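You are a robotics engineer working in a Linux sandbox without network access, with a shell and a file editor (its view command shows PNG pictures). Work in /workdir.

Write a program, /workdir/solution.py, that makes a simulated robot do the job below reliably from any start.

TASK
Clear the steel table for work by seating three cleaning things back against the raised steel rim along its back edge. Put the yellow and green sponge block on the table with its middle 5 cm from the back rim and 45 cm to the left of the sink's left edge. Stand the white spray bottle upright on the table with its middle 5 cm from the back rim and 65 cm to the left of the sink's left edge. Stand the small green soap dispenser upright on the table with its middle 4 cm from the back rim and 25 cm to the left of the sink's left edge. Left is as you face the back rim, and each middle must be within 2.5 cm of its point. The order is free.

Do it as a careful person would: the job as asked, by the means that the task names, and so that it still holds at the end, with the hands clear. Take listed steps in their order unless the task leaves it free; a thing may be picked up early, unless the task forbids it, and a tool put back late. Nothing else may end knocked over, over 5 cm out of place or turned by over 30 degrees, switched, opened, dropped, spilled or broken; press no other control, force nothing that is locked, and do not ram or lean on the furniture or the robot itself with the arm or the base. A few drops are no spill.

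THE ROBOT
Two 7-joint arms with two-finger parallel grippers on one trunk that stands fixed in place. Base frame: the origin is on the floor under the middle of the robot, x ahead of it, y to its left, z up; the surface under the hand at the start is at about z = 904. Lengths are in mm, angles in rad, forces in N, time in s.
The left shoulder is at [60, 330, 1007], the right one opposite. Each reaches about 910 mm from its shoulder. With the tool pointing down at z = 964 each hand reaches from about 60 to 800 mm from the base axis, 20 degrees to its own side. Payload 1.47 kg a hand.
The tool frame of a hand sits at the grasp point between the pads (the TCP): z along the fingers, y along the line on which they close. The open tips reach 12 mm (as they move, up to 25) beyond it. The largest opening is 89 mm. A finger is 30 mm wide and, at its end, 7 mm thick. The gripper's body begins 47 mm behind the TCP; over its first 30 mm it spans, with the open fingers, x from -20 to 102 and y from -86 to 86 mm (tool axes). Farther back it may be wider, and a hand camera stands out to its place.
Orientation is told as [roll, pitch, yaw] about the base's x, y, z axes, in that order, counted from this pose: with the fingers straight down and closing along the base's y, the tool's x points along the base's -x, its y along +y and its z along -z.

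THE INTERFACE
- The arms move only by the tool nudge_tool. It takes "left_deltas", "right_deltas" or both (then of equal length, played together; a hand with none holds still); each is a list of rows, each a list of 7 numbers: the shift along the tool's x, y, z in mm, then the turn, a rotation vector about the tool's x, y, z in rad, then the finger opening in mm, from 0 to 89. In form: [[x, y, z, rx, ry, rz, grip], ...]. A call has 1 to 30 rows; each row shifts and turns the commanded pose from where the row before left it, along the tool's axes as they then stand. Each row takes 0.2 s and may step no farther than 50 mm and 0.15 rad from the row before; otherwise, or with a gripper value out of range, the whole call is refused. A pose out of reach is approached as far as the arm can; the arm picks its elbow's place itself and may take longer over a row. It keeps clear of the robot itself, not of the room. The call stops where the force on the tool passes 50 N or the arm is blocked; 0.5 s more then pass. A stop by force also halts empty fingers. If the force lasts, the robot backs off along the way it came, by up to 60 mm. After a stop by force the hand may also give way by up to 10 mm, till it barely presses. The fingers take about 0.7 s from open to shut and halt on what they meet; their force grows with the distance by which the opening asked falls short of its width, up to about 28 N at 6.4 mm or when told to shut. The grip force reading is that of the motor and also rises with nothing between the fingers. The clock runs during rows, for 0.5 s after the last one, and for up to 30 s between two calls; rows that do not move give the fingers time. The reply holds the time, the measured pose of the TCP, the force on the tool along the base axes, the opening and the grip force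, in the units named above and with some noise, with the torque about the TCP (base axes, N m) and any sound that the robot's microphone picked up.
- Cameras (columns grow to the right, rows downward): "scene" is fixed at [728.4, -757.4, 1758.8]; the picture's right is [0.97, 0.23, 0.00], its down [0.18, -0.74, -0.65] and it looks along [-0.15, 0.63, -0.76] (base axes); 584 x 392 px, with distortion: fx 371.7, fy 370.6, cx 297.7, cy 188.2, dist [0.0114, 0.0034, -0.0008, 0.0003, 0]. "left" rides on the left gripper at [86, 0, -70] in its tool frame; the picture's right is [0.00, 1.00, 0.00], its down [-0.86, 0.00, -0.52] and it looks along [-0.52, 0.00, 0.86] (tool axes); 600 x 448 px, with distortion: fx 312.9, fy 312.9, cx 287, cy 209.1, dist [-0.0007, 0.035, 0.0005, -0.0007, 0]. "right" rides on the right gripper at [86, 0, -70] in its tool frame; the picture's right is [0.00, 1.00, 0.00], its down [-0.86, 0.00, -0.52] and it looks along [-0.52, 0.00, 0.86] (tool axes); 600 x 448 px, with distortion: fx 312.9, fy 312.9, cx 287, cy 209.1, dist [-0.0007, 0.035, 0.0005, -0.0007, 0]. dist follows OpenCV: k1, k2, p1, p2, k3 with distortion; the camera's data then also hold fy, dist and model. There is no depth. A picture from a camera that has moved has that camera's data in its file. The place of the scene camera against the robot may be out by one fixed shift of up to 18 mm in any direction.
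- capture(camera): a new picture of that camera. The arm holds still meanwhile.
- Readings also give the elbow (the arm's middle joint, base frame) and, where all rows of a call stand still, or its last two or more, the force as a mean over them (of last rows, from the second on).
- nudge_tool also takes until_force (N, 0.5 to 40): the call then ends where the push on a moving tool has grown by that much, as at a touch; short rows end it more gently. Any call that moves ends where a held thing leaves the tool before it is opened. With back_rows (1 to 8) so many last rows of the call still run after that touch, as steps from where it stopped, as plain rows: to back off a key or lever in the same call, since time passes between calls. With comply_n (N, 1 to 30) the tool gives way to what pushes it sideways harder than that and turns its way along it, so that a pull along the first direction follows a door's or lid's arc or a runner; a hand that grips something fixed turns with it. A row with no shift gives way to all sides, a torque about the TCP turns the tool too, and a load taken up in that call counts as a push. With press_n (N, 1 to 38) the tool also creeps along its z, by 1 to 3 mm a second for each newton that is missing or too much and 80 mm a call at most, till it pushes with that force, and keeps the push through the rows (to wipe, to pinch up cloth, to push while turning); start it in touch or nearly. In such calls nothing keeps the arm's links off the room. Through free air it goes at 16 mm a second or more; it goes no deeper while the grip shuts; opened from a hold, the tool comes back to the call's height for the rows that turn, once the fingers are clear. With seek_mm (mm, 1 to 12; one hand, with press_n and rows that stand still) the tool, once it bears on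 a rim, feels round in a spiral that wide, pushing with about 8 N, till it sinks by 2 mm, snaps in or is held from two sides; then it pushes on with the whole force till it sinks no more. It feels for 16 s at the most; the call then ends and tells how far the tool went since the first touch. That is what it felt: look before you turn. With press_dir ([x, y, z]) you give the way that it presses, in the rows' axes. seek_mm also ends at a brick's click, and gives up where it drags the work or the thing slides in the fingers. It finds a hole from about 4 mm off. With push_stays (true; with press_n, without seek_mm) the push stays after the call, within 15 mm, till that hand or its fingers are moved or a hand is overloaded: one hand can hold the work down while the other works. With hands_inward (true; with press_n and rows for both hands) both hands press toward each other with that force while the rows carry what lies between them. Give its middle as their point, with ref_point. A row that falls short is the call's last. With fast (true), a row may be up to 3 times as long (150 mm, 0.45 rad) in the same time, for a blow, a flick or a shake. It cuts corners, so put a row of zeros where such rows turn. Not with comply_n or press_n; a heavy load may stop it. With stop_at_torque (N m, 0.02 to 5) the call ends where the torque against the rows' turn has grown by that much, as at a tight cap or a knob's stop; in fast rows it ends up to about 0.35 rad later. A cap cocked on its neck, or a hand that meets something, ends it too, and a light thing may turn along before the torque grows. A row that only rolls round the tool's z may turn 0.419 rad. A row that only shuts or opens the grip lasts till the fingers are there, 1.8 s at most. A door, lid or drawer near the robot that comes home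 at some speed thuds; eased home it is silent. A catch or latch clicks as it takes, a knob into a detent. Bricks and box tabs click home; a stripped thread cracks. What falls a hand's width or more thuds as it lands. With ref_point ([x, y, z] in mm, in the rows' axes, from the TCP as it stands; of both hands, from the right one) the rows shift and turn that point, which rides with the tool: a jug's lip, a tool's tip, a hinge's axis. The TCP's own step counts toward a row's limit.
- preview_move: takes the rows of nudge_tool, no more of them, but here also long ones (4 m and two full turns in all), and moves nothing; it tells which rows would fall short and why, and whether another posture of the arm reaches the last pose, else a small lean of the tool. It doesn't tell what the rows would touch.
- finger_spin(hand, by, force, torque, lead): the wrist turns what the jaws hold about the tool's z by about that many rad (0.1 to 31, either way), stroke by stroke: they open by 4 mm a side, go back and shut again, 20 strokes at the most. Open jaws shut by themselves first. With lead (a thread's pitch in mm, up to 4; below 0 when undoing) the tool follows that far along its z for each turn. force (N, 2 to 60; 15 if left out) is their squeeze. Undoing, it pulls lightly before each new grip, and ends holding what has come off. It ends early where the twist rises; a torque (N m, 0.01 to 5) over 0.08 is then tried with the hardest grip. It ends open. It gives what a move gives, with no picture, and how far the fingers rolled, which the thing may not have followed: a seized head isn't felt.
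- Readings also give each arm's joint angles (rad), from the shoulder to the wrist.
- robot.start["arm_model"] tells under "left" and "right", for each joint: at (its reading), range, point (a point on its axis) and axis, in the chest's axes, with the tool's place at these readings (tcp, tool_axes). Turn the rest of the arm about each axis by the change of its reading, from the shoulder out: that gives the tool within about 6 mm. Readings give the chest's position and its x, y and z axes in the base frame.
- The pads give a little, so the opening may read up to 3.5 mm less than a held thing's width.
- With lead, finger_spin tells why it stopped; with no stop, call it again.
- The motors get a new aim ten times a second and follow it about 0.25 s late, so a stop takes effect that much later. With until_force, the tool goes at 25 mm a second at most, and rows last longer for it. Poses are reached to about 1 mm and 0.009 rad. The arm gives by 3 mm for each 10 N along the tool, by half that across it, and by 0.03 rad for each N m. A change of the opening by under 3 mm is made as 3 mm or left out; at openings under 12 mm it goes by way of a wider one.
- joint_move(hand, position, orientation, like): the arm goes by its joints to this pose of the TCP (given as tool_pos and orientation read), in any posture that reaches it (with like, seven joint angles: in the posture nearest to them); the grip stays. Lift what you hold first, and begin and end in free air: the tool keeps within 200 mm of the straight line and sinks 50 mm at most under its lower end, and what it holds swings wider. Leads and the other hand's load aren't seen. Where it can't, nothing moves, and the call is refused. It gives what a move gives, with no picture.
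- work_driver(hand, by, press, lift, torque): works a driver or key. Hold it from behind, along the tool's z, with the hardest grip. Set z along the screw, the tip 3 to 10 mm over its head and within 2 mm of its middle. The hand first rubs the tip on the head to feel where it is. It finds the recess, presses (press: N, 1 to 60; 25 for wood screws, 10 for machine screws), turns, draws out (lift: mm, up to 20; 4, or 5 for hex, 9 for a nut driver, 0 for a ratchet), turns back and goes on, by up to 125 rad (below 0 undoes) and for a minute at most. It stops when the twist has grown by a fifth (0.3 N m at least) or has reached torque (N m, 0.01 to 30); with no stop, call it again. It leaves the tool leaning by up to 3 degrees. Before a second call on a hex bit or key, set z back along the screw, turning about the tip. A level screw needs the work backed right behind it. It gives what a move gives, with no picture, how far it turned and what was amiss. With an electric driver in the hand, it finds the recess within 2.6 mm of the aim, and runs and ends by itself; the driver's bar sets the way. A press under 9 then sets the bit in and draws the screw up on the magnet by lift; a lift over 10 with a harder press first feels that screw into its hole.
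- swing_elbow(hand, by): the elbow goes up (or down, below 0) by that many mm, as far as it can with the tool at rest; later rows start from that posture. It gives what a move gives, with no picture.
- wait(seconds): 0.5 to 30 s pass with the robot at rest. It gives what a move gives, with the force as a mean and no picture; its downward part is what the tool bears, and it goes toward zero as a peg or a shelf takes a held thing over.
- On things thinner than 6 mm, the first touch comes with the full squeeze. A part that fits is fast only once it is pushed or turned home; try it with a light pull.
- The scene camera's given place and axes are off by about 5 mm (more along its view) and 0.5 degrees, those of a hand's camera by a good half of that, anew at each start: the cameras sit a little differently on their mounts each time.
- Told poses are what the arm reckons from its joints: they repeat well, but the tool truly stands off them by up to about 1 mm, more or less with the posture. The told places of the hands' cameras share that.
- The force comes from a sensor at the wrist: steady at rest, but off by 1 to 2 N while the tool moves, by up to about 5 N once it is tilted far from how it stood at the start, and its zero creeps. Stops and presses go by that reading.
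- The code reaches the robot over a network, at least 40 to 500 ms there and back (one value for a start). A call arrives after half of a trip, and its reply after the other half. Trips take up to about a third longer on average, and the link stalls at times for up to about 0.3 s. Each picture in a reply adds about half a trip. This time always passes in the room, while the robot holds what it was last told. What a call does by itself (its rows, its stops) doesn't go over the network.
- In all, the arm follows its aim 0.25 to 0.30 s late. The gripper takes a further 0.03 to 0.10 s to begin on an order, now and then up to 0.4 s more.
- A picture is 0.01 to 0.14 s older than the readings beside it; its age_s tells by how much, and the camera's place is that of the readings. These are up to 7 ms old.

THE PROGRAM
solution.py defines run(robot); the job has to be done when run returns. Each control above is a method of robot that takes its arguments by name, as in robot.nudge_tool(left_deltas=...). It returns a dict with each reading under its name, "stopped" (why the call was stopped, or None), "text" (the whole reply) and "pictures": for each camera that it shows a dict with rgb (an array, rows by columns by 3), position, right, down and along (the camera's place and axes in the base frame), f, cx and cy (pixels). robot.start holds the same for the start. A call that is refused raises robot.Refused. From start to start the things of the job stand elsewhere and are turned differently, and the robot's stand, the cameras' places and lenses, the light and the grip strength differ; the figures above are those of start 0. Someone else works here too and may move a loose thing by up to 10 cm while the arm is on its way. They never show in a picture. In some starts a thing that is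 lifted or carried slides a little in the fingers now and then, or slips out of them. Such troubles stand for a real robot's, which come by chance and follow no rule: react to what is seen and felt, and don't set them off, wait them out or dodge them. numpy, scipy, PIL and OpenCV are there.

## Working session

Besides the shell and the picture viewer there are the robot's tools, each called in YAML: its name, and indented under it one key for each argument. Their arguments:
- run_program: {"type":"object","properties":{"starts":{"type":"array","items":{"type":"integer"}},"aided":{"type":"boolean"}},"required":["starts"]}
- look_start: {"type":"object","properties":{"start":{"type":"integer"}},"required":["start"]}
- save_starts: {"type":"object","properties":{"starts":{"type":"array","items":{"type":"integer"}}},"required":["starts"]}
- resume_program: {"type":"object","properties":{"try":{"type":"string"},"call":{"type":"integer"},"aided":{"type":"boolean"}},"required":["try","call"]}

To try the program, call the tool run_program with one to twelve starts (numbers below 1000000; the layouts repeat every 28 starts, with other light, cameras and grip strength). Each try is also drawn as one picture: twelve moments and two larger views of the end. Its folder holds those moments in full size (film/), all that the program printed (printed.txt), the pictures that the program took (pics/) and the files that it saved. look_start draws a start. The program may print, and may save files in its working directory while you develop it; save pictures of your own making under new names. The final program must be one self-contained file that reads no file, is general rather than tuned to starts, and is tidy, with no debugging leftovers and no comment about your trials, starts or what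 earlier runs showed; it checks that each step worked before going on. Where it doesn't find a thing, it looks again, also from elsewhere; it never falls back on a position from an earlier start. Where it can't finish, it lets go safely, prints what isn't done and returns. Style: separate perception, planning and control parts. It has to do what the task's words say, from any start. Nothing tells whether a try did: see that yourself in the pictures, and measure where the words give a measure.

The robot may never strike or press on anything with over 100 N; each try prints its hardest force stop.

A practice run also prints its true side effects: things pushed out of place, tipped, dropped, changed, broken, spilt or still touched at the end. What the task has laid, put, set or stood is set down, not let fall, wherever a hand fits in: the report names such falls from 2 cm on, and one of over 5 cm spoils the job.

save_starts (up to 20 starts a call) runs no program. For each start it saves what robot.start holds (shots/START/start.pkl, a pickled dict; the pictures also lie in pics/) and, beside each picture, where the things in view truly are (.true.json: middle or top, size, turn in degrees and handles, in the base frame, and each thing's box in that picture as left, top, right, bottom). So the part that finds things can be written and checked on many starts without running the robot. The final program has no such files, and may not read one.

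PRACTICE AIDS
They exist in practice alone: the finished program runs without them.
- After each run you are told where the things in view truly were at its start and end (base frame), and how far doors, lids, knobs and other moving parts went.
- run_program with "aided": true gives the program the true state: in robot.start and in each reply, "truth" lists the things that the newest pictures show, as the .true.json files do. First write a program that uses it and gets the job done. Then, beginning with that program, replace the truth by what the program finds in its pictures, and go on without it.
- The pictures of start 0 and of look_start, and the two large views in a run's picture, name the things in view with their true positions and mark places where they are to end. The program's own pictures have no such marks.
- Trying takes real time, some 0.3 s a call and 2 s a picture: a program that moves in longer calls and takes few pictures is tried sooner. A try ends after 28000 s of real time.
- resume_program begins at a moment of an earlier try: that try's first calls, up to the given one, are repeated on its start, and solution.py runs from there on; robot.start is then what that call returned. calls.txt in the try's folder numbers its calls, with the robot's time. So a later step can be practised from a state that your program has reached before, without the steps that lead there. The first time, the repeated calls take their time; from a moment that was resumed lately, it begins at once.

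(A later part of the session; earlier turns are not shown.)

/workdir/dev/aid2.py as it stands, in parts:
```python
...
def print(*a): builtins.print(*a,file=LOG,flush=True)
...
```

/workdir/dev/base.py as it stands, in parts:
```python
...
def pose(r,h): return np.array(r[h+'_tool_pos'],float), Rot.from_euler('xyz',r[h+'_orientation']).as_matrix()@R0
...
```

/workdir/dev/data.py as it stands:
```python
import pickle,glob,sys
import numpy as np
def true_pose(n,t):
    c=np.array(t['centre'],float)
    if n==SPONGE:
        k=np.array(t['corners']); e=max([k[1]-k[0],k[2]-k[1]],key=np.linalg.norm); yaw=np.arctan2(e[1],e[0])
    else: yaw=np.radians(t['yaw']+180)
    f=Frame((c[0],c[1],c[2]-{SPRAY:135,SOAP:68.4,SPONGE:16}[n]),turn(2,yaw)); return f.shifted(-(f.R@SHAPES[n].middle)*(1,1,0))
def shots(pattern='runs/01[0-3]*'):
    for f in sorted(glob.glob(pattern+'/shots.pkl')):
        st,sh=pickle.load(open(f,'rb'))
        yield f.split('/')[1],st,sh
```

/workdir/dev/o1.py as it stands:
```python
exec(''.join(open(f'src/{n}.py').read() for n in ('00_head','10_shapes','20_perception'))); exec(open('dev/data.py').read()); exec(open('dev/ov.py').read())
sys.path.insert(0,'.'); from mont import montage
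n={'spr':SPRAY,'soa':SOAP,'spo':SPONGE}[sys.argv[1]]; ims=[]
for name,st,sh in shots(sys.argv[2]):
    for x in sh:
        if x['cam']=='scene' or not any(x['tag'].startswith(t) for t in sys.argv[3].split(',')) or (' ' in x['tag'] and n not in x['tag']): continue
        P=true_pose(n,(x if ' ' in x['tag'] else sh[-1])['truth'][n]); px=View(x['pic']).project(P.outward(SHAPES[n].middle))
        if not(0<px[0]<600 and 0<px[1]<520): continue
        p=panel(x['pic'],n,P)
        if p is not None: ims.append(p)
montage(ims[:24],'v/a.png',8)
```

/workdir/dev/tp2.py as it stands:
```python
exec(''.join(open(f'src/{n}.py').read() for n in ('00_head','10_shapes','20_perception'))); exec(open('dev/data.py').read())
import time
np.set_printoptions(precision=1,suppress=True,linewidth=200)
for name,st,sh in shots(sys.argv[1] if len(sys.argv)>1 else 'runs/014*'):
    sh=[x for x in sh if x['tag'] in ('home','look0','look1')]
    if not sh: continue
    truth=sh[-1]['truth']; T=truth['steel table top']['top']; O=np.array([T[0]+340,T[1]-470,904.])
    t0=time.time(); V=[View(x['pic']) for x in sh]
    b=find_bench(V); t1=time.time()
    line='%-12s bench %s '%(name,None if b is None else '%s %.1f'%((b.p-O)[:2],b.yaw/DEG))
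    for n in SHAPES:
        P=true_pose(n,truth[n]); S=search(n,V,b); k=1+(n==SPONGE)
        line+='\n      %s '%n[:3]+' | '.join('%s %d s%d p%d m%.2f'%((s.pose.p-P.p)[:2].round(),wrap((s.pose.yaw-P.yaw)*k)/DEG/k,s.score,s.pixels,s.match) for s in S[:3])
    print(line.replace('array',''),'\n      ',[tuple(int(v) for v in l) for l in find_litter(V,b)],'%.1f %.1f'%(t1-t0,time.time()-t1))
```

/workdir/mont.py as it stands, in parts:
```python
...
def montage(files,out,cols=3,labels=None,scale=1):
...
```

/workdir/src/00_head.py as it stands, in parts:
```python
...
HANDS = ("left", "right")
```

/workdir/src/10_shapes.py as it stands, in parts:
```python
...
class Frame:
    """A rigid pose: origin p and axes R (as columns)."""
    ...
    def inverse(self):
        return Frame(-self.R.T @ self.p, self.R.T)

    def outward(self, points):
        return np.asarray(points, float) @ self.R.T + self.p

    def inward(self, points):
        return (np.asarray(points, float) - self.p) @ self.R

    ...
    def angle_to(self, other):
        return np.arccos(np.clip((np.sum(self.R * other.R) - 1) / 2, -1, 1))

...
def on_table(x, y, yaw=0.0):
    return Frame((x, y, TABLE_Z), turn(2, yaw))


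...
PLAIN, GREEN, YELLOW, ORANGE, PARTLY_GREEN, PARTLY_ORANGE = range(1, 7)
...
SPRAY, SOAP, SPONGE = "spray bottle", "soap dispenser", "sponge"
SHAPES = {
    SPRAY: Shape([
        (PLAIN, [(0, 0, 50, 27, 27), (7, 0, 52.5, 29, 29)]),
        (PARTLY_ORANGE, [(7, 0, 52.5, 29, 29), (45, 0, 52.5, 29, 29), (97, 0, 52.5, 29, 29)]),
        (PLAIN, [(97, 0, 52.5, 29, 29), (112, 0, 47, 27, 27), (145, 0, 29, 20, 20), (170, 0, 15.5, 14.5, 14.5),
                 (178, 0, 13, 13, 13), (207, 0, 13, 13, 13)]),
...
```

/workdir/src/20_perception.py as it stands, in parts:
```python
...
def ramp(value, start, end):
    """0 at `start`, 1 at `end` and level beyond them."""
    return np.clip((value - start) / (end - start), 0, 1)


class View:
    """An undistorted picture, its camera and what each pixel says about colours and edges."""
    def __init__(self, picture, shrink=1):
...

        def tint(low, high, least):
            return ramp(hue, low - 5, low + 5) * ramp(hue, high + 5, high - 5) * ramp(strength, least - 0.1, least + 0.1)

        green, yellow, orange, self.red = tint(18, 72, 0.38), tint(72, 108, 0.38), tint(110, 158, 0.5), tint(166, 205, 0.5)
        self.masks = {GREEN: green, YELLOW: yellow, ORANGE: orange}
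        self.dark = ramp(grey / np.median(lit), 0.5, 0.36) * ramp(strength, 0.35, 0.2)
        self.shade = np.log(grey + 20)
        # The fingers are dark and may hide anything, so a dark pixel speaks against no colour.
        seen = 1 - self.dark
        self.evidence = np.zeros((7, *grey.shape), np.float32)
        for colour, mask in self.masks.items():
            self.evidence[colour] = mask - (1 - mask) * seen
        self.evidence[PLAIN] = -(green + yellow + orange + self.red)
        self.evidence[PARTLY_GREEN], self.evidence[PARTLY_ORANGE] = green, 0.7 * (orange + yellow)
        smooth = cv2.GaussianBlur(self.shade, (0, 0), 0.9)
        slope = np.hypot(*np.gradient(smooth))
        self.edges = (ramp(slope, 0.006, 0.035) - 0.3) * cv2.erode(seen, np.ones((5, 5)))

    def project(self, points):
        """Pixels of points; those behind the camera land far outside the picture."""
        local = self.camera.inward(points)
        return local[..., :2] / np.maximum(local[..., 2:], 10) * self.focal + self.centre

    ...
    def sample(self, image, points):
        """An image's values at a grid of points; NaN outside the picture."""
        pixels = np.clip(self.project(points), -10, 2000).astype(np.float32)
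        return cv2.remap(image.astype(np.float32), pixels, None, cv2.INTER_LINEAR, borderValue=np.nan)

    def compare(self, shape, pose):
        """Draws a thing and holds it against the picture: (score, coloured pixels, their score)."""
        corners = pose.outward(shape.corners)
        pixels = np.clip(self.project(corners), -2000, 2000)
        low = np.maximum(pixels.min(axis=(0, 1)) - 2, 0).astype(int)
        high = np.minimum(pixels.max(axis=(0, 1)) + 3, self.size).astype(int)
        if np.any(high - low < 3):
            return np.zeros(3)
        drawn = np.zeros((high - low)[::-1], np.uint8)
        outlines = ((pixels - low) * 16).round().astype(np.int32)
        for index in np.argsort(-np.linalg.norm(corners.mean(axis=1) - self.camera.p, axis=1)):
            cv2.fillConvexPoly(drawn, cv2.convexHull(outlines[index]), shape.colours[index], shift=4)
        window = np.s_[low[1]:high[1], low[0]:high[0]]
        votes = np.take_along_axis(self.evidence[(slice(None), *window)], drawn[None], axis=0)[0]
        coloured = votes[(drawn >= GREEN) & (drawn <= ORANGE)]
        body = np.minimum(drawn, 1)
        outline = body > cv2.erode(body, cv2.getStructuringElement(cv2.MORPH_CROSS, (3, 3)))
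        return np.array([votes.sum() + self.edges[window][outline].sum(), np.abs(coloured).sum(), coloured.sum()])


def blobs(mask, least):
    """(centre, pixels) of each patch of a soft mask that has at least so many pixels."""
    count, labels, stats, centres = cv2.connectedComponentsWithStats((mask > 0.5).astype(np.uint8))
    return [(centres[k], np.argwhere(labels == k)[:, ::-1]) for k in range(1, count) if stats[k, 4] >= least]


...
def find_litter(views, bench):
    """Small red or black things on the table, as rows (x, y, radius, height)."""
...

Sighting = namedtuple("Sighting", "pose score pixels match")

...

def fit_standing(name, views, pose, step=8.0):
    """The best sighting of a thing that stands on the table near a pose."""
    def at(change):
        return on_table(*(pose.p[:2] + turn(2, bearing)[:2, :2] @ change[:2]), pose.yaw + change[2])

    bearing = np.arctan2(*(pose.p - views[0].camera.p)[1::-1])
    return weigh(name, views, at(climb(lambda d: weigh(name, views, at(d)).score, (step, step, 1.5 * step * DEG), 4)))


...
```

View /workdir/v/b.png

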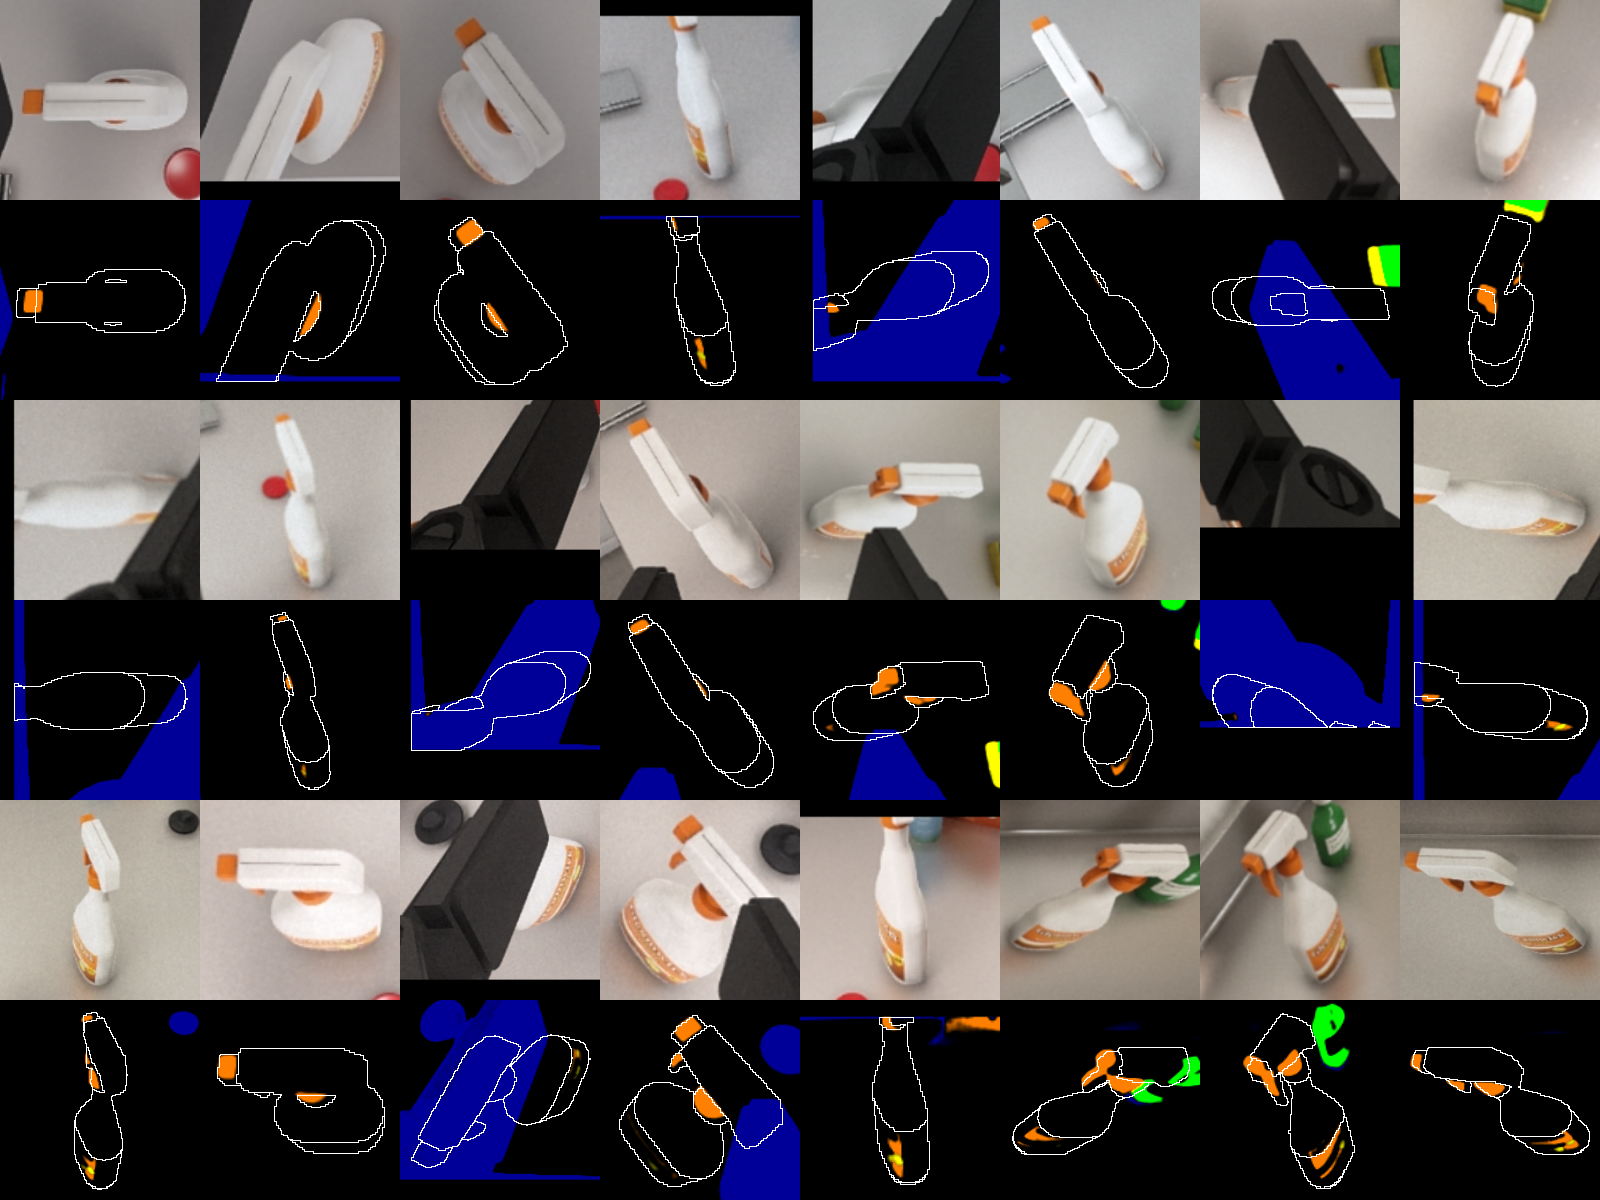

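View /workdir/v/a.png

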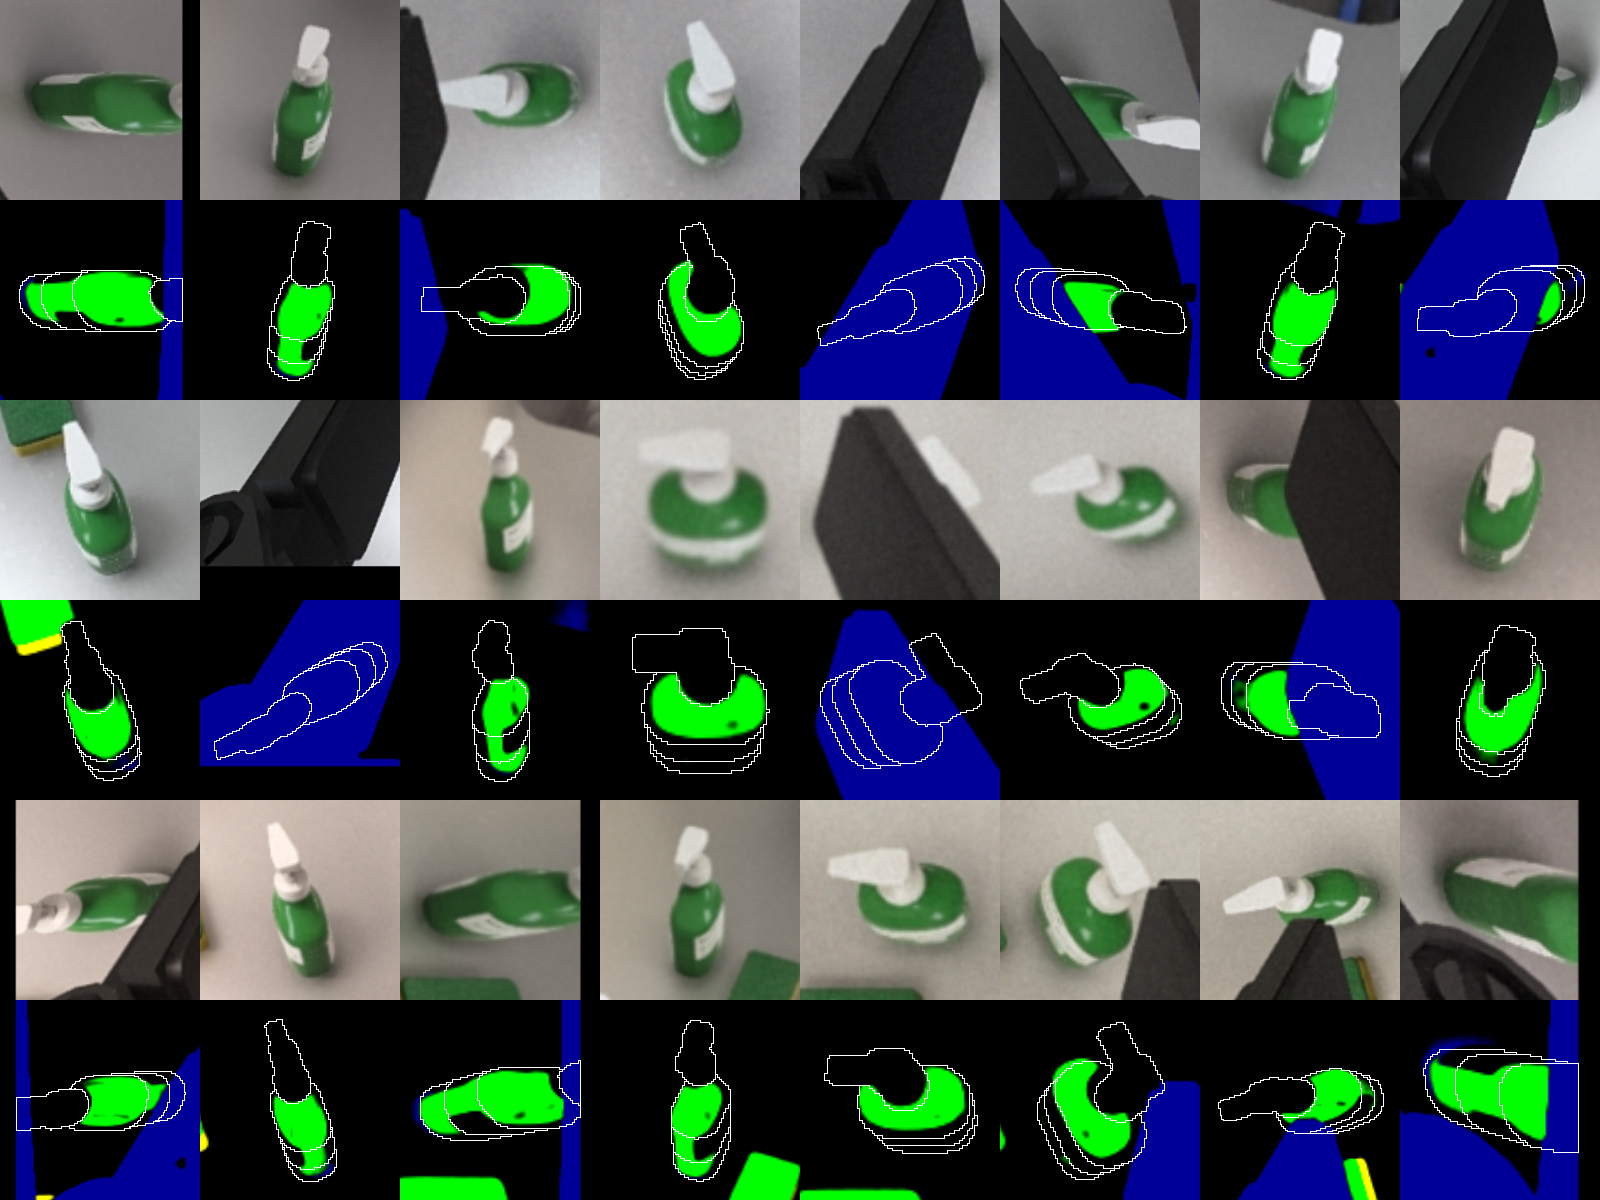

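```bash
cd /workdir && python - <<'E'
s=open('src/20_perception.py').read()
a=s.index("        def tint(low, high, least):"); b=s.index("    def project(self, points):")
s=s[:a]+'''        def tint(low, high, least):
            return ramp(hue, low - 5, low + 5) * ramp(hue, high + 5, high - 5) * ramp(strength, 0.7 * least, 1.3 * least)

        green, yellow, orange = tint(18, 72, 0.22), tint(72, 108, 0.3), tint(110, 158, 0.33)
        self.masks, self.red = {GREEN: green, YELLOW: yellow, ORANGE: orange}, tint(166, 205, 0.5)
        self.dark = ramp(grey / np.median(lit), 0.5, 0.36) * ramp(strength, 0.3, 0.17)
        self.shade = np.log(grey + 20)
        # The fingers are dark and may hide anything, so a dark pixel speaks against no colour.
        seen = 1 - self.dark
        self.evidence = np.zeros((7, *grey.shape), np.float32)
        for colour, mask in self.masks.items():
            self.evidence[colour] = mask - (1 - mask) * seen
        self.evidence[PLAIN] = -(green + yellow + orange + self.red)
        self.evidence[PARTLY_GREEN], self.evidence[PARTLY_ORANGE] = 0.7 * green, 0.5 * (orange + yellow)
        self.open = cv2.erode(seen, np.ones((5, 5)))
        slope = np.array(np.gradient(cv2.GaussianBlur(self.shade, (0, 0), 0.7)))
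        self.normals = slope / np.hypot(np.hypot(*slope), 0.015) * self.open

'''+s[b:]
a=s.index("    def compare(self, shape, pose):"); b=s.index("def blobs(")
s=s[:a]+'''    def draw(self, shape, pose):
        """The colours of a thing as this camera would see it, and the part of the picture that they fill."""
        corners = pose.outward(shape.corners)
        pixels = np.clip(self.project(corners), -2000, 2000)
        low = np.maximum(pixels.min(axis=(0, 1)) - 3, 0).astype(int)
        high = np.minimum(pixels.max(axis=(0, 1)) + 4, self.size).astype(int)
        if np.any(high - low < 4):
            return np.zeros((4, 4), np.uint8), np.s_[:4, :4]
        drawn = np.zeros((high - low)[::-1], np.uint8)
        spokes = pixels - pixels.mean(axis=1, keepdims=True)
        pixels -= 0.5 * spokes / (np.linalg.norm(spokes, axis=2, keepdims=True) + 0.1)     # filling adds half a pixel
        outlines = ((pixels - low) * 16).round().astype(np.int32)
        for index in np.argsort(-np.linalg.norm(corners.mean(axis=1) - self.camera.p, axis=1)):
            cv2.fillConvexPoly(drawn, cv2.convexHull(outlines[index]), shape.colours[index], shift=4)
        return drawn, np.s_[low[1]:high[1], low[0]:high[0]]

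    def compare(self, shape, pose):
        """Holds a thing against the picture: (score, coloured pixels, their votes, outline length, its support)."""
        drawn, window = self.draw(shape, pose)
        votes = np.take_along_axis(self.evidence[(slice(None), *window)], drawn[None], axis=0)[0]
        coloured = votes[(drawn >= GREEN) & (drawn <= ORANGE)]
        body = np.minimum(drawn, 1)
        down, right = (cv2.Sobel(body, cv2.CV_32F, k, 1 - k, scale=1 / 8) for k in (0, 1))
        length = np.sum(np.sqrt(down * down + right * right) * self.open[window])
        support = np.abs(down * self.normals[0][window] + right * self.normals[1][window]).sum()
        return np.array([votes.sum() + 3 * (support - 0.3 * length), np.abs(coloured).sum(), coloured.sum(), length, support])

    def blank(self, shape, pose):
        """Lets the pixels of a known thing speak neither for nor against another one."""
        drawn, window = self.draw(shape, pose)
        keep = cv2.dilate(drawn, np.ones((5, 5))) == 0
        for layer in (*self.evidence, *self.masks.values(), *self.normals, self.open):
            layer[window] *= keep


'''+s[b:]
a=s.index("Sighting = namedtuple"); b=s.index("def fit_standing(")
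s=s[:a]+'''# `match` is the share of a thing's `pixels` of colour that were found, `outline` that of its outline.
Sighting = namedtuple("Sighting", "pose score pixels match outline")


def weigh(name, views, pose):
    """How well a pose explains the views; one in which the thing is hidden counts only a little against it."""
    rows = np.array([view.compare(SHAPES[name], pose) for view in views])
    score, pixels, votes, length, support = np.where(rows[:, 0] < 0, 0.3, 1.0) @ rows
    return Sighting(pose, score, pixels, (pixels + votes) / max(2 * pixels, 1), support / max(length, 1))


'''+s[b:]
open('src/20_perception.py','w').write(s)
t=open('dev/tp2.py').read()
t=t.replace("for n in SHAPES:","L=find_litter(V,b)\n    for n in (SPONGE,SOAP,SPRAY):").replace("m%.2f'","m%.2f o%.2f'").replace("s.match) for s in S[:3])","s.match,s.outline) for s in [S[0]]+[s for s in S if s.pose.angle_to(S[0].pose)>1.2 and np.linalg.norm(s.pose.p-S[0].pose.p)<30][:n!=SPONGE]+[s for s in S if np.linalg.norm(s.pose.p-S[0].pose.p)>30][:1])\n        for v in V: v.blank(SHAPES[n],S[0].pose)").replace("for l in find_litter(V,b)","for l in L")
open('dev/tp2.py','w').write(t)
E
OMP_NUM_THREADS=1 python dev/tp2.py; python dev/o1.py spr 'runs/014_start[12]?' home,look
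```

```text
014_start0   bench [0.8 2.8] 0.0 
      spo [-0.  1.] 0 s8600 p7781 m0.97 o0.87 | [-151. -190.] 5 s163 p4169 m0.47 o0.65
      soa [1. 0.] 0 s3473 p3674 m0.83 o0.76 | [2. 1.] -165 s2795 p3609 m0.78 o0.64
      spr [-1.  1.] 1 s2544 p1524 m0.81 o0.64 | [-1.  2.] -180 s550 p943 m0.33 o0.55 | [-100. -799.] 170 s27 p18 m0.00 o0.39 
       [(637, 300, 27, 8), (754, 385, 34, 30)] 2.2 4.8
014_start12  bench [2.9 1.5] 0.0 
      spo [-0.  0.] 0 s2868 p2787 m0.93 o0.83 | [ 104. -184.] 3 s792 p4201 m0.54 o0.66
      soa [3. 0.] 1 s3574 p3927 m0.81 o0.75 | [4. 1.] -174 s2968 p3674 m0.81 o0.65 | [-89. 171.] -178 s35 p55 m0.36 o0.41
      spr [-2. -2.] -4 s1376 p727 m0.65 o0.71 | [-23.  97.] -151 s127 p395 m0.55 o0.37 
       [(754, 383, 35, 30), (322, 305, 28, 8)] 2.0 3.5
014_start14  bench [0.1 2.8] 0.0 
      spo [-2.  4.] 3 s5506 p5427 m0.94 o0.82 | [  20. -147.] -7 s1041 p3759 m0.59 o0.63
      soa [-2.  2.] -3 s2666 p2825 m0.82 o0.78 | [-3.  3.] -178 s2498 p2696 m0.82 o0.76 | [-20. 143.] 162 s21 p80 m0.00 o0.51
      spr [-4. -0.] 0 s740 p247 m0.64 o0.72 | [ 13. -96.] 0 s51 p148 m0.37 o0.40 
       [(704, 636, 36, 30), (200, 565, 29, 8)] 1.9 2.8
014_start18  bench [2.4 4.2] 0.0 
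      spo [ 2. -5.] 0 s7164 p6811 m0.94 o0.90
      soa [-1. -4.] 0 s2926 p2892 m0.80 o0.74 | [-1. -4.] -178 s2717 p2861 m0.80 o0.66 | [-157.  123.] -174 s85 p168 m0.15 o0.69
      spr [-0. -7.] 1 s1064 p499 m0.59 o0.62 | [ 0. 16.] 167 s40 p496 m0.13 o0.55 | [307. 441.] 90 s123 p728 m0.61 o0.42 
       [(762, 332, 34, 30), (387, 249, 26, 8)] 1.9 4.6
014_start19  bench [2.4 0.8] 0.0 
      spo [-1. -3.] 0 s6080 p5842 m0.94 o0.94 | [131. -84.] 0 s1388 p4559 m0.60 o0.67
      soa [ 0. -3.] 2 s3563 p3483 m0.83 o0.82 | [ 0. -0.] -177 s3417 p3576 m0.81 o0.77
      spr [-1. -4.] 1 s844 p200 m0.75 o0.80 | [-14. -16.] -153 s94 p117 m0.00 o0.54 | [ 44. -77.] 29 s71 p75 m0.13 o0.41 
       [(397, 509, 29, 8), (707, 731, 35, 30)] 2.0 3.0
014_start22  bench [-0.1 12.2] 0.0 
      spo [4. 2.] 0 s7367 p6930 m0.95 o0.87 | [ 97. -39.] 12 s1148 p6432 m0.53 o0.69
      soa [2. 2.] 1 s4586 p4935 m0.81 o0.76 | [2. 3.] -172 s4252 p4824 m0.82 o0.70
      spr [1. 1.] 0 s2518 p1309 m0.80 o0.65 | [14. 31.] 149 s235 p603 m0.35 o0.49 
       [(805, 340, 34, 30), (302, 252, 27, 8)] 2.0 5.4
014_start23  bench [-1.4  7. ] 0.0 
      spo [2. 1.] 0 s7718 p7537 m0.94 o0.87 | [ -34. -315.] 4 s676 p6532 m0.52 o0.59
      soa [-1. -1.] 0 s4358 p5090 m0.78 o0.72 | [-1.  1.] 162 s3709 p5009 m0.77 o0.61
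      spr [2. 2.] 0 s2269 p860 m0.85 o0.76 | [1. 2.] 176 s1354 p749 m0.51 o0.67 | [176. 170.] 81 s174 p851 m0.56 o0.42 
       [(709, 338, 34, 30), (399, 286, 31, 8)] 2.0 4.4
014_start24  bench [3.7 5. ] 0.0 
      spo [0. 1.] 0 s7463 p7060 m0.95 o0.85 | [266.  43.] -73 s883 p5266 m0.53 o0.67
      soa [-0.  2.] -3 s5154 p5606 m0.82 o0.76 | [-0.  2.] -180 s4988 p5590 m0.81 o0.71
      spr [1. 4.] -1 s3987 p2402 m0.77 o0.68 | [2. 5.] 166 s1369 p1708 m0.40 o0.63 | [ 12. -24.] 29 s832 p1737 m0.30 o0.52 
       [(450, 256, 29, 8), (714, 343, 34, 30)] 1.9 5.7
014_start3   bench [1.7 2. ] 0.0 
      spo [ 3. -3.] 0 s6443 p6027 m0.96 o0.91 | [ 281. -402.] -19 s1865 p7858 m0.56 o0.69
      soa [ 1. -2.] 0 s5322 p5113 m0.86 o0.72 | [ 2. -1.] 175 s5101 p5117 m0.86 o0.65 | [-262.  383.] -174 s94 p154 m0.00 o0.71
      spr [1. 1.] 0 s1557 p506 m0.81 o0.72 | [1. 2.] 176 s578 p738 m0.21 o0.65 | [ 22. -28.] 73 s112 p218 m0.13 o0.37 
       [(399, 620, 29, 8), (708, 533, 36, 30)] 2.0 3.7
014_start6   bench [0.9 2.2] 0.0 
      spo [ 1. -2.] 0 s9247 p8293 m0.97 o0.89 | [-374. -163.] 0 s590 p2691 m0.55 o0.64
      soa [-0.  1.] -3 s1844 p1622 m0.82 o0.79 | [-0.  2.] -180 s1663 p1622 m0.82 o0.66
      spr [-1. -1.] 0 s1331 p259 m0.73 o0.82 | [-1.  1.] -180 s559 p642 m0.11 o0.77 | [315. 418.] -74 s129 p0 m0.00 o0.52 
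       [(705, 629, 36, 30), (467, 550, 26, 8)] 2.0 3.1
014_start8   bench [-2.1 11.5] 0.0 
      spo [1. 2.] 0 s5816 p5364 m0.96 o0.91 | [ 297. -520.] 59 s994 p4107 m0.56 o0.69
      soa [-2.  4.] 4 s3544 p3596 m0.82 o0.81 | [-1.  4.] -169 s3265 p3582 m0.83 o0.68
      spr [ 1. -0.] -1 s4737 p1838 m0.82 o0.71 | [3. 1.] -180 s2352 p1641 m0.35 o0.64 
       [(469, 250, 29, 8), (708, 337, 34, 30)] 2.1 5.2
```

```bash
cd /workdir && cat > dev/tb.py <<'E'
exec(''.join(open(f'src/{n}.py').read() for n in ('00_head','10_shapes','20_perception'))); exec(open('dev/data.py').read())
np.set_printoptions(precision=1,suppress=True,linewidth=200)
ims=[]
for name,st,sh in shots('runs/014*'):
    sh=[x for x in sh if x['tag'] in ('home','look0','look1')]
    if not sh: continue
    truth=sh[-1]['truth']; T=truth['steel table top']['top']; B=on_table(T[0]+340,T[1]-470); line='%-12s %5d '%(name,B.p[1]); l2=''
    for x in sh:
        v=View(x['pic']); ys=np.arange(-40,41.); xs=np.arange(-490,-280,4.)
        g=B.outward(np.stack(np.broadcast_arrays(xs[:,None],ys,0),-1)); s=v.sample(v.shade,g); ok=np.isfinite(s).all(1)&(v.sample(v.open,g).min(1)>0.8)
        if ok.sum()>8:
            p=np.median(s[ok],0); d=p[4:]-p[:-4]; line+=' %s%s %3d(%.2f,%d,%4d)'%(x['cam'][0],x['tag'][-1],ys[2:-2][d.argmax()],d.max(),ok.sum(),B.inward(v.camera.p)[1])
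        xs=np.arange(-40,41.); f=[]
        for y0 in (100,250,400,550,700,850):
            g=B.outward(np.stack(np.broadcast_arrays(xs,y0+np.arange(-70,71,5.)[:,None],0),-1)); s=v.sample(v.shade,g)
            if np.isfinite(s).all() and v.sample(v.open,g).min()>0.8:
                p=np.median(s,0); r=(2*p[6:-6]-p[:-12]-p[12:])[9:-9]
                if r.max()>0.06: f.append(int(xs[15+r.argmax()]))
        l2+=' %s%s%s'%(x['cam'][0],x['tag'][-1],f)
    print(line); print('      ',l2.replace(', ',' '))
E
OMP_NUM_THREADS=1 python dev/tb.py
```

```text
014_start0    -490  re   4(0.24,39, 192) r1   3(0.38,32,  64)
        le[-3 -3 -4 -4 -5] l0[1 2 0 -2] l1[-5] re[2 -12 -1 -1 -3] r0[4 2 2 3 2] r1[0 -3 -4]
014_start12   -490  re   4(0.21,33, 192) r1   0(0.34,15,  65)
        le[3 2 0 -3 -5] l0[-3 -3 -7] l1[2] re[6 4 4 4 6] r0[4 5 5 6 7] r1[4 2 2]
014_start14   -240 
        le[-3 -3 -5 -5 -5 -5] l0[3 3 1] l1[-4 -4 -3] re[2 4 4] r0[2 3 6 7 8] r1[3]
014_start18   -540  re   3(0.17,20, 243) r1   3(0.18,53, 115)
        le[6 7 6 6 4] l0[-1 0 -3 -5] l1[6] re[1 -2 -2 -2 -2] r0[1 1 3 3] r1[-2 10 -4]
014_start19   -140  le  -1(0.21,15, 437) l0   2(0.22,28, 406)
        le[6 3 -1 -2 -2 -2] l0[7 4 1] l1[3 2 1 1] re[1 1] r0[1 2 2 2] r1[0]
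014_start22   -540  re  11(0.24,26, 244) r1   8(0.24,45, 113)
        le[-1 0 -3 -3 -4] l0[5 7 5] l1[-5] re[4 1 0 0 2] r0[-8 -7 -7 -6] r1[1 -1 -1]
014_start23   -540  re   6(0.24,13, 243) r1   7(0.32,41, 113)
        le[5 2 2 0] l0[7 7 8 6 4] l1[0] re[-6 -8 -7 -7 -7] r0[-2 -4 -4 -4 -3] r1[-7 -8 -6]
014_start24   -540  re   6(0.21,15, 241) r1   7(0.30,38, 114)
        le[9 8 5] l0[-21 18 17 13] l1[-2] re[2 -1 -4 -5] r0[2 -2 25 -4] r1[1 -2 -3]
014_start3    -340  r0   7(0.36,12,  72)
        le[6 5 3 0 -3] l0[2 2 0 -15] l1[5 3 2] re[-11 -2 -1 -1] r0[-1 -2 -1 0 1] r1[9 -3]
014_start6    -240 
        le[-3 -1 -3 -5 -5 -5] l0[1 -1] l1[-3 -4 -3] re[10 -1 -1] r0[1 1 1 2 1] r1[-2]
014_start8    -540  l0   0(0.15,14, 807) re  11(0.18,14, 241) r1  10(0.25,50, 112)
        le[0 1 25 -3 -3] l0[1 0 3 0 -2] l1[-3] re[-2 -4 -4 -4 -4] r0[-7 -9 -9 -9 -9] r1[-2 -4 -3]
```

```bash
cd /workdir && cat > dev/tf.py <<'E'
exec(''.join(open(f'src/{n}.py').read() for n in ('00_head','10_shapes','20_perception'))); exec(open('dev/data.py').read())
sys.path.insert(0,'.'); from mont import montage
np.set_printoptions(precision=1,suppress=True,linewidth=200)
ims=[];lab=[]
for name,st,sh in shots('runs/014*'):
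    for x in sh:
        if x['tag']!='look1' or len(ims)>=12: continue
        p=x['pic']; v=View(p); h=x['cam']; r=x['reading']
        tool=Frame(r[h+'_tool_pos'],Rotation.from_euler('xyz',r[h+'_orientation']).as_matrix()@np.diag([-1.,1,-1]))
        c=tool.inverse()*v.camera; print(name,h,c.p,np.degrees(np.arcsin(c.R[0,2])).round(1),p['f'],p['cx'],p['cy'],r[h+'_opening'])
        im=np.ascontiguousarray(p['rgb'][...,::-1]); im=(255*(im/255.)**0.6).astype(np.uint8); im=cv2.resize(im,None,fx=2,fy=2,interpolation=cv2.INTER_CUBIC)
        for s in (-1,1):
            for q in [(15,44.5*s,12),(-15,44.5*s,12),(15,51.5*s,12),(15,44.5*s,-25),(-15,44.5*s,-25)]:
                u=v.project(tool.outward(q))*2+0.5; cv2.circle(im,tuple(int(k) for k in u),2,(0,0,255),-1)
        ims.append(np.hstack([im[480:800,140:400],im[480:800,780:1040]])); lab.append(name[9:]+h)
montage(ims,'v/a.png',3,lab)
E
python dev/tf.py
```

```text
014_start0 left [ 86.8  -0.3 -70. ] -31.1 312.9 287.0 209.1 88.8
014_start0 right [ 87.   -0.2 -71.9] -31.0 312.9 287.0 209.1 88.8
014_start12 left [ 86.6   0.1 -69.7] -31.2 312.9 287.0 209.1 88.8
014_start12 right [ 87.    0.1 -71.6] -31.1 312.9 287.0 209.1 88.8
014_start14 left [ 86.9  -0.6 -69.8] -31.2 312.9 287.0 209.1 88.9
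014_start14 right [ 87.  -0. -71.] -31.3 312.9 287.0 209.1 88.9
014_start18 left [ 86.3  -0.2 -70.5] -31.1 312.9 287.0 209.1 88.7
014_start18 right [ 86.8  -0.1 -70.6] -31.2 312.9 287.0 209.1 88.7
014_start19 left [ 86.1  -0.5 -70.4] -31.1 312.9 287.0 209.1 88.8
014_start19 right [ 87.2   0.3 -70.9] -31.1 312.9 287.0 209.1 88.8
014_start22 left [ 86.6   0.4 -70. ] -31.0 312.9 287.0 209.1 88.7
014_start22 right [ 86.8  -0.2 -71.1] -31.1 312.9 287.0 209.1 88.7
```

View /workdir/v/a.png

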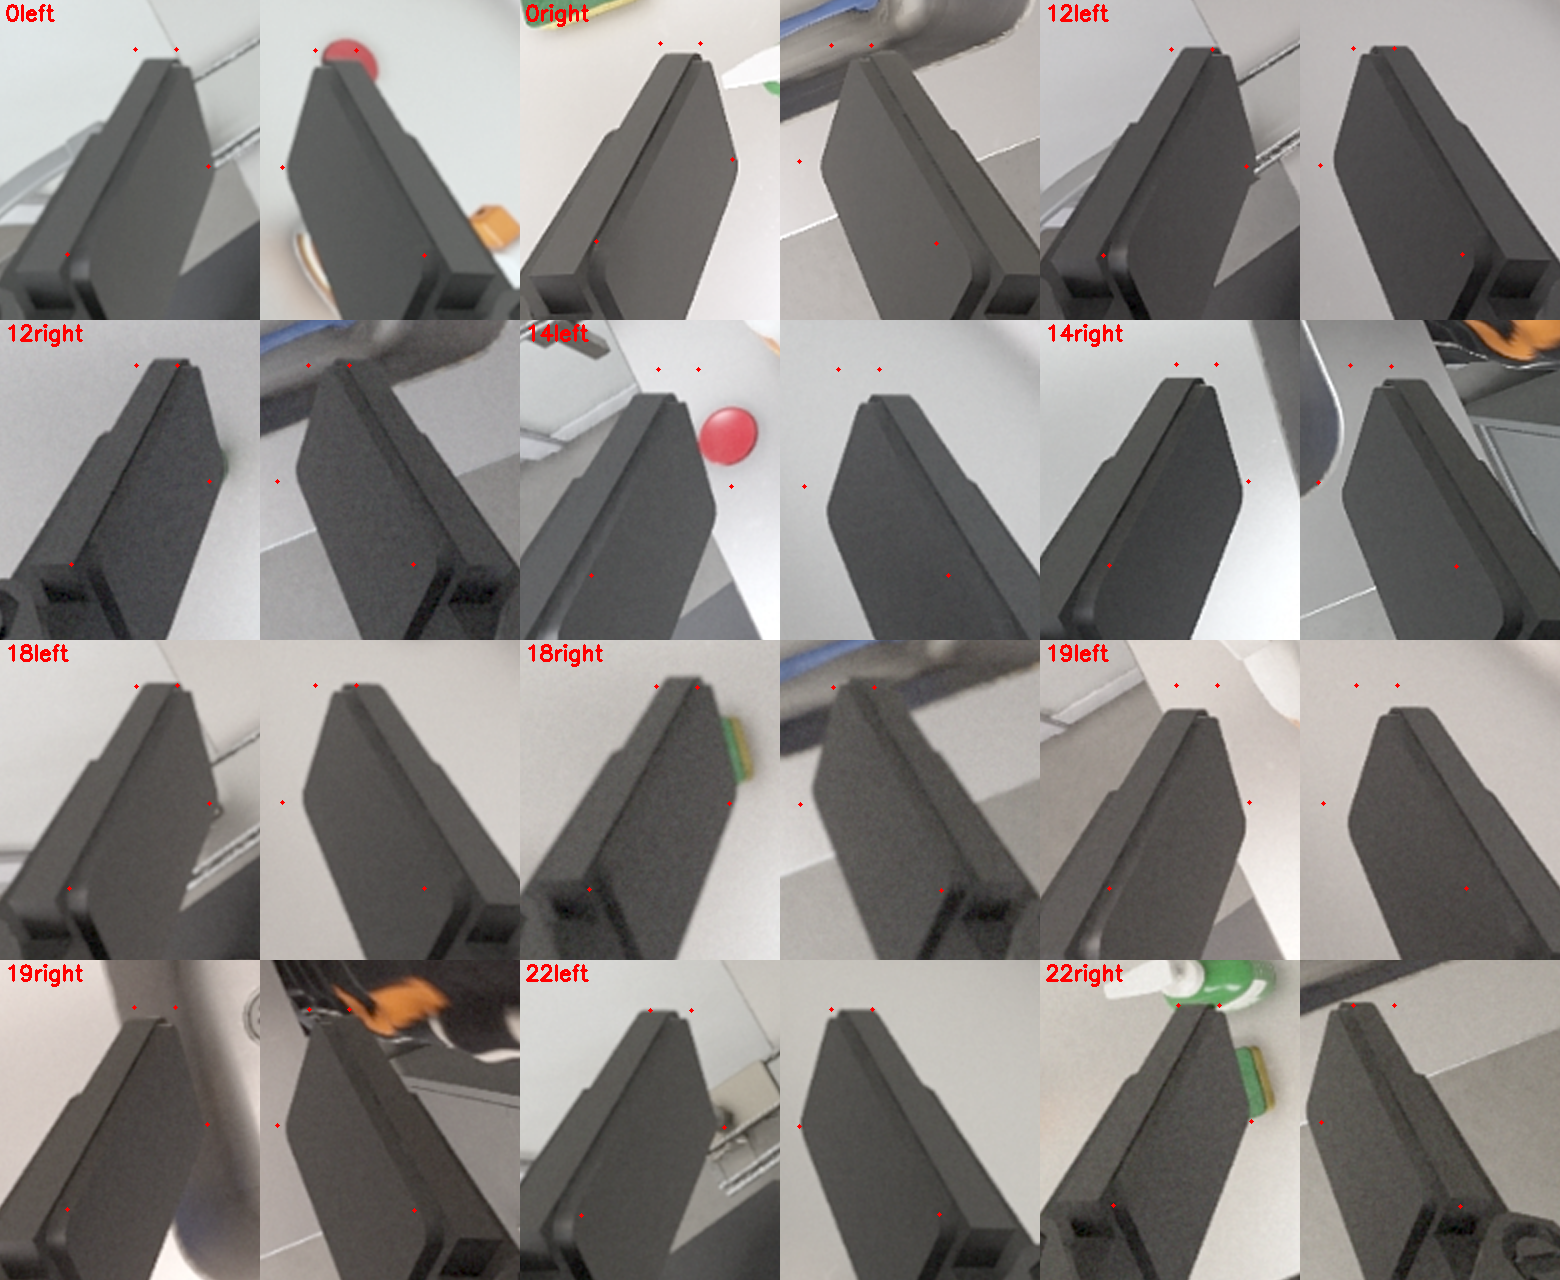

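```bash
cd /workdir && cat > dev/tf2.py <<'E'
exec(''.join(open(f'src/{n}.py').read() for n in ('00_head','10_shapes','20_perception'))); exec(open('dev/data.py').read())
np.set_printoptions(precision=2,suppress=True,linewidth=200)
# edges: (from, to, outward) of the right finger
E=[((15,51.5,9),(15,51.5,-4),(0,1,0)),((15,46,12),(15,50,12),(0,0,1)),((11,44.5,11),(-10,44.5,11),(0,-1,0)),((-15,44.5,6),(-15,44.5,-20),(0,-1,0))]
def pts(E):
    P=[];N=[];K=[]
    for k,(a,b,n) in enumerate(E):
        for s in (1,-1):
            p=np.linspace(a,b,8)*(1,s,1); P.append(p); N.append(np.tile(np.array(n)*(1,s,1),(8,1))); K+= [k]*8
    return np.vstack(P),np.vstack(N),np.array(K)
P,N,K=pts(E)
seen=set(); D=[]
for name,st,sh in shots('runs/01[0-4]*'):
    for h in HANDS:
        key=(name[4:],h)
        xs=[x for x in sh if x['cam']==h and x['tag'] in('survey','home','look0','look1')]
        if not xs or key in seen: continue
        seen.add(key); x=xs[0]; v=View(x['pic']); r=x['reading']
        tool=Frame(r[h+'_tool_pos'],Rotation.from_euler('xyz',r[h+'_orientation']).as_matrix()@np.diag([-1.,1,-1]))
        tool=v.camera*Frame((86,0,-70),np.array([[0,1,0],[-.8572,0,-.515],[-.515,0,.8572]]).T).inverse()
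        ts=np.arange(-9,9,0.1); prof=v.sample(v.shade,tool.outward(P+ts[:,None,None]*N))
        row=[]
        for k in range(len(E)):
            for s in (1,-1):
                p=np.median(prof[:,(K==k)&(P[:,1]*s>0)],1); d=p[8:]-p[:-8]; row.append(ts[4:-4][d.argmax()])
        D.append(row)
D=np.array(D); print(len(D)); print(np.median(D,0)); print(D.mean(0)); print(D.std(0))
u,s,vt=np.linalg.svd(D-D.mean(0)); print(s/np.sqrt(len(D))); print(vt[:4])
E
python dev/tf2.py
```

```text
46
[ 0.75  0.2  -1.1  -1.15 -0.4  -0.1  -0.55  0.1 ]
[ 0.63  0.4  -1.23 -1.23 -0.28  0.05 -0.38 -0.18]
[2.31 2.32 2.85 2.85 2.44 2.25 2.07 1.95]
[4.64 3.78 2.89 1.1  0.51 0.49 0.24 0.17]
[[ 0.17 -0.24 -0.57 -0.52 -0.47 -0.07 -0.19  0.23]
 [-0.29  0.42 -0.22 -0.36  0.13 -0.55  0.3  -0.38]
 [ 0.61  0.44  0.18  0.14 -0.3  -0.25 -0.4  -0.26]
 [-0.56  0.04  0.   -0.01  0.1  -0.06 -0.82 -0.06]]
```

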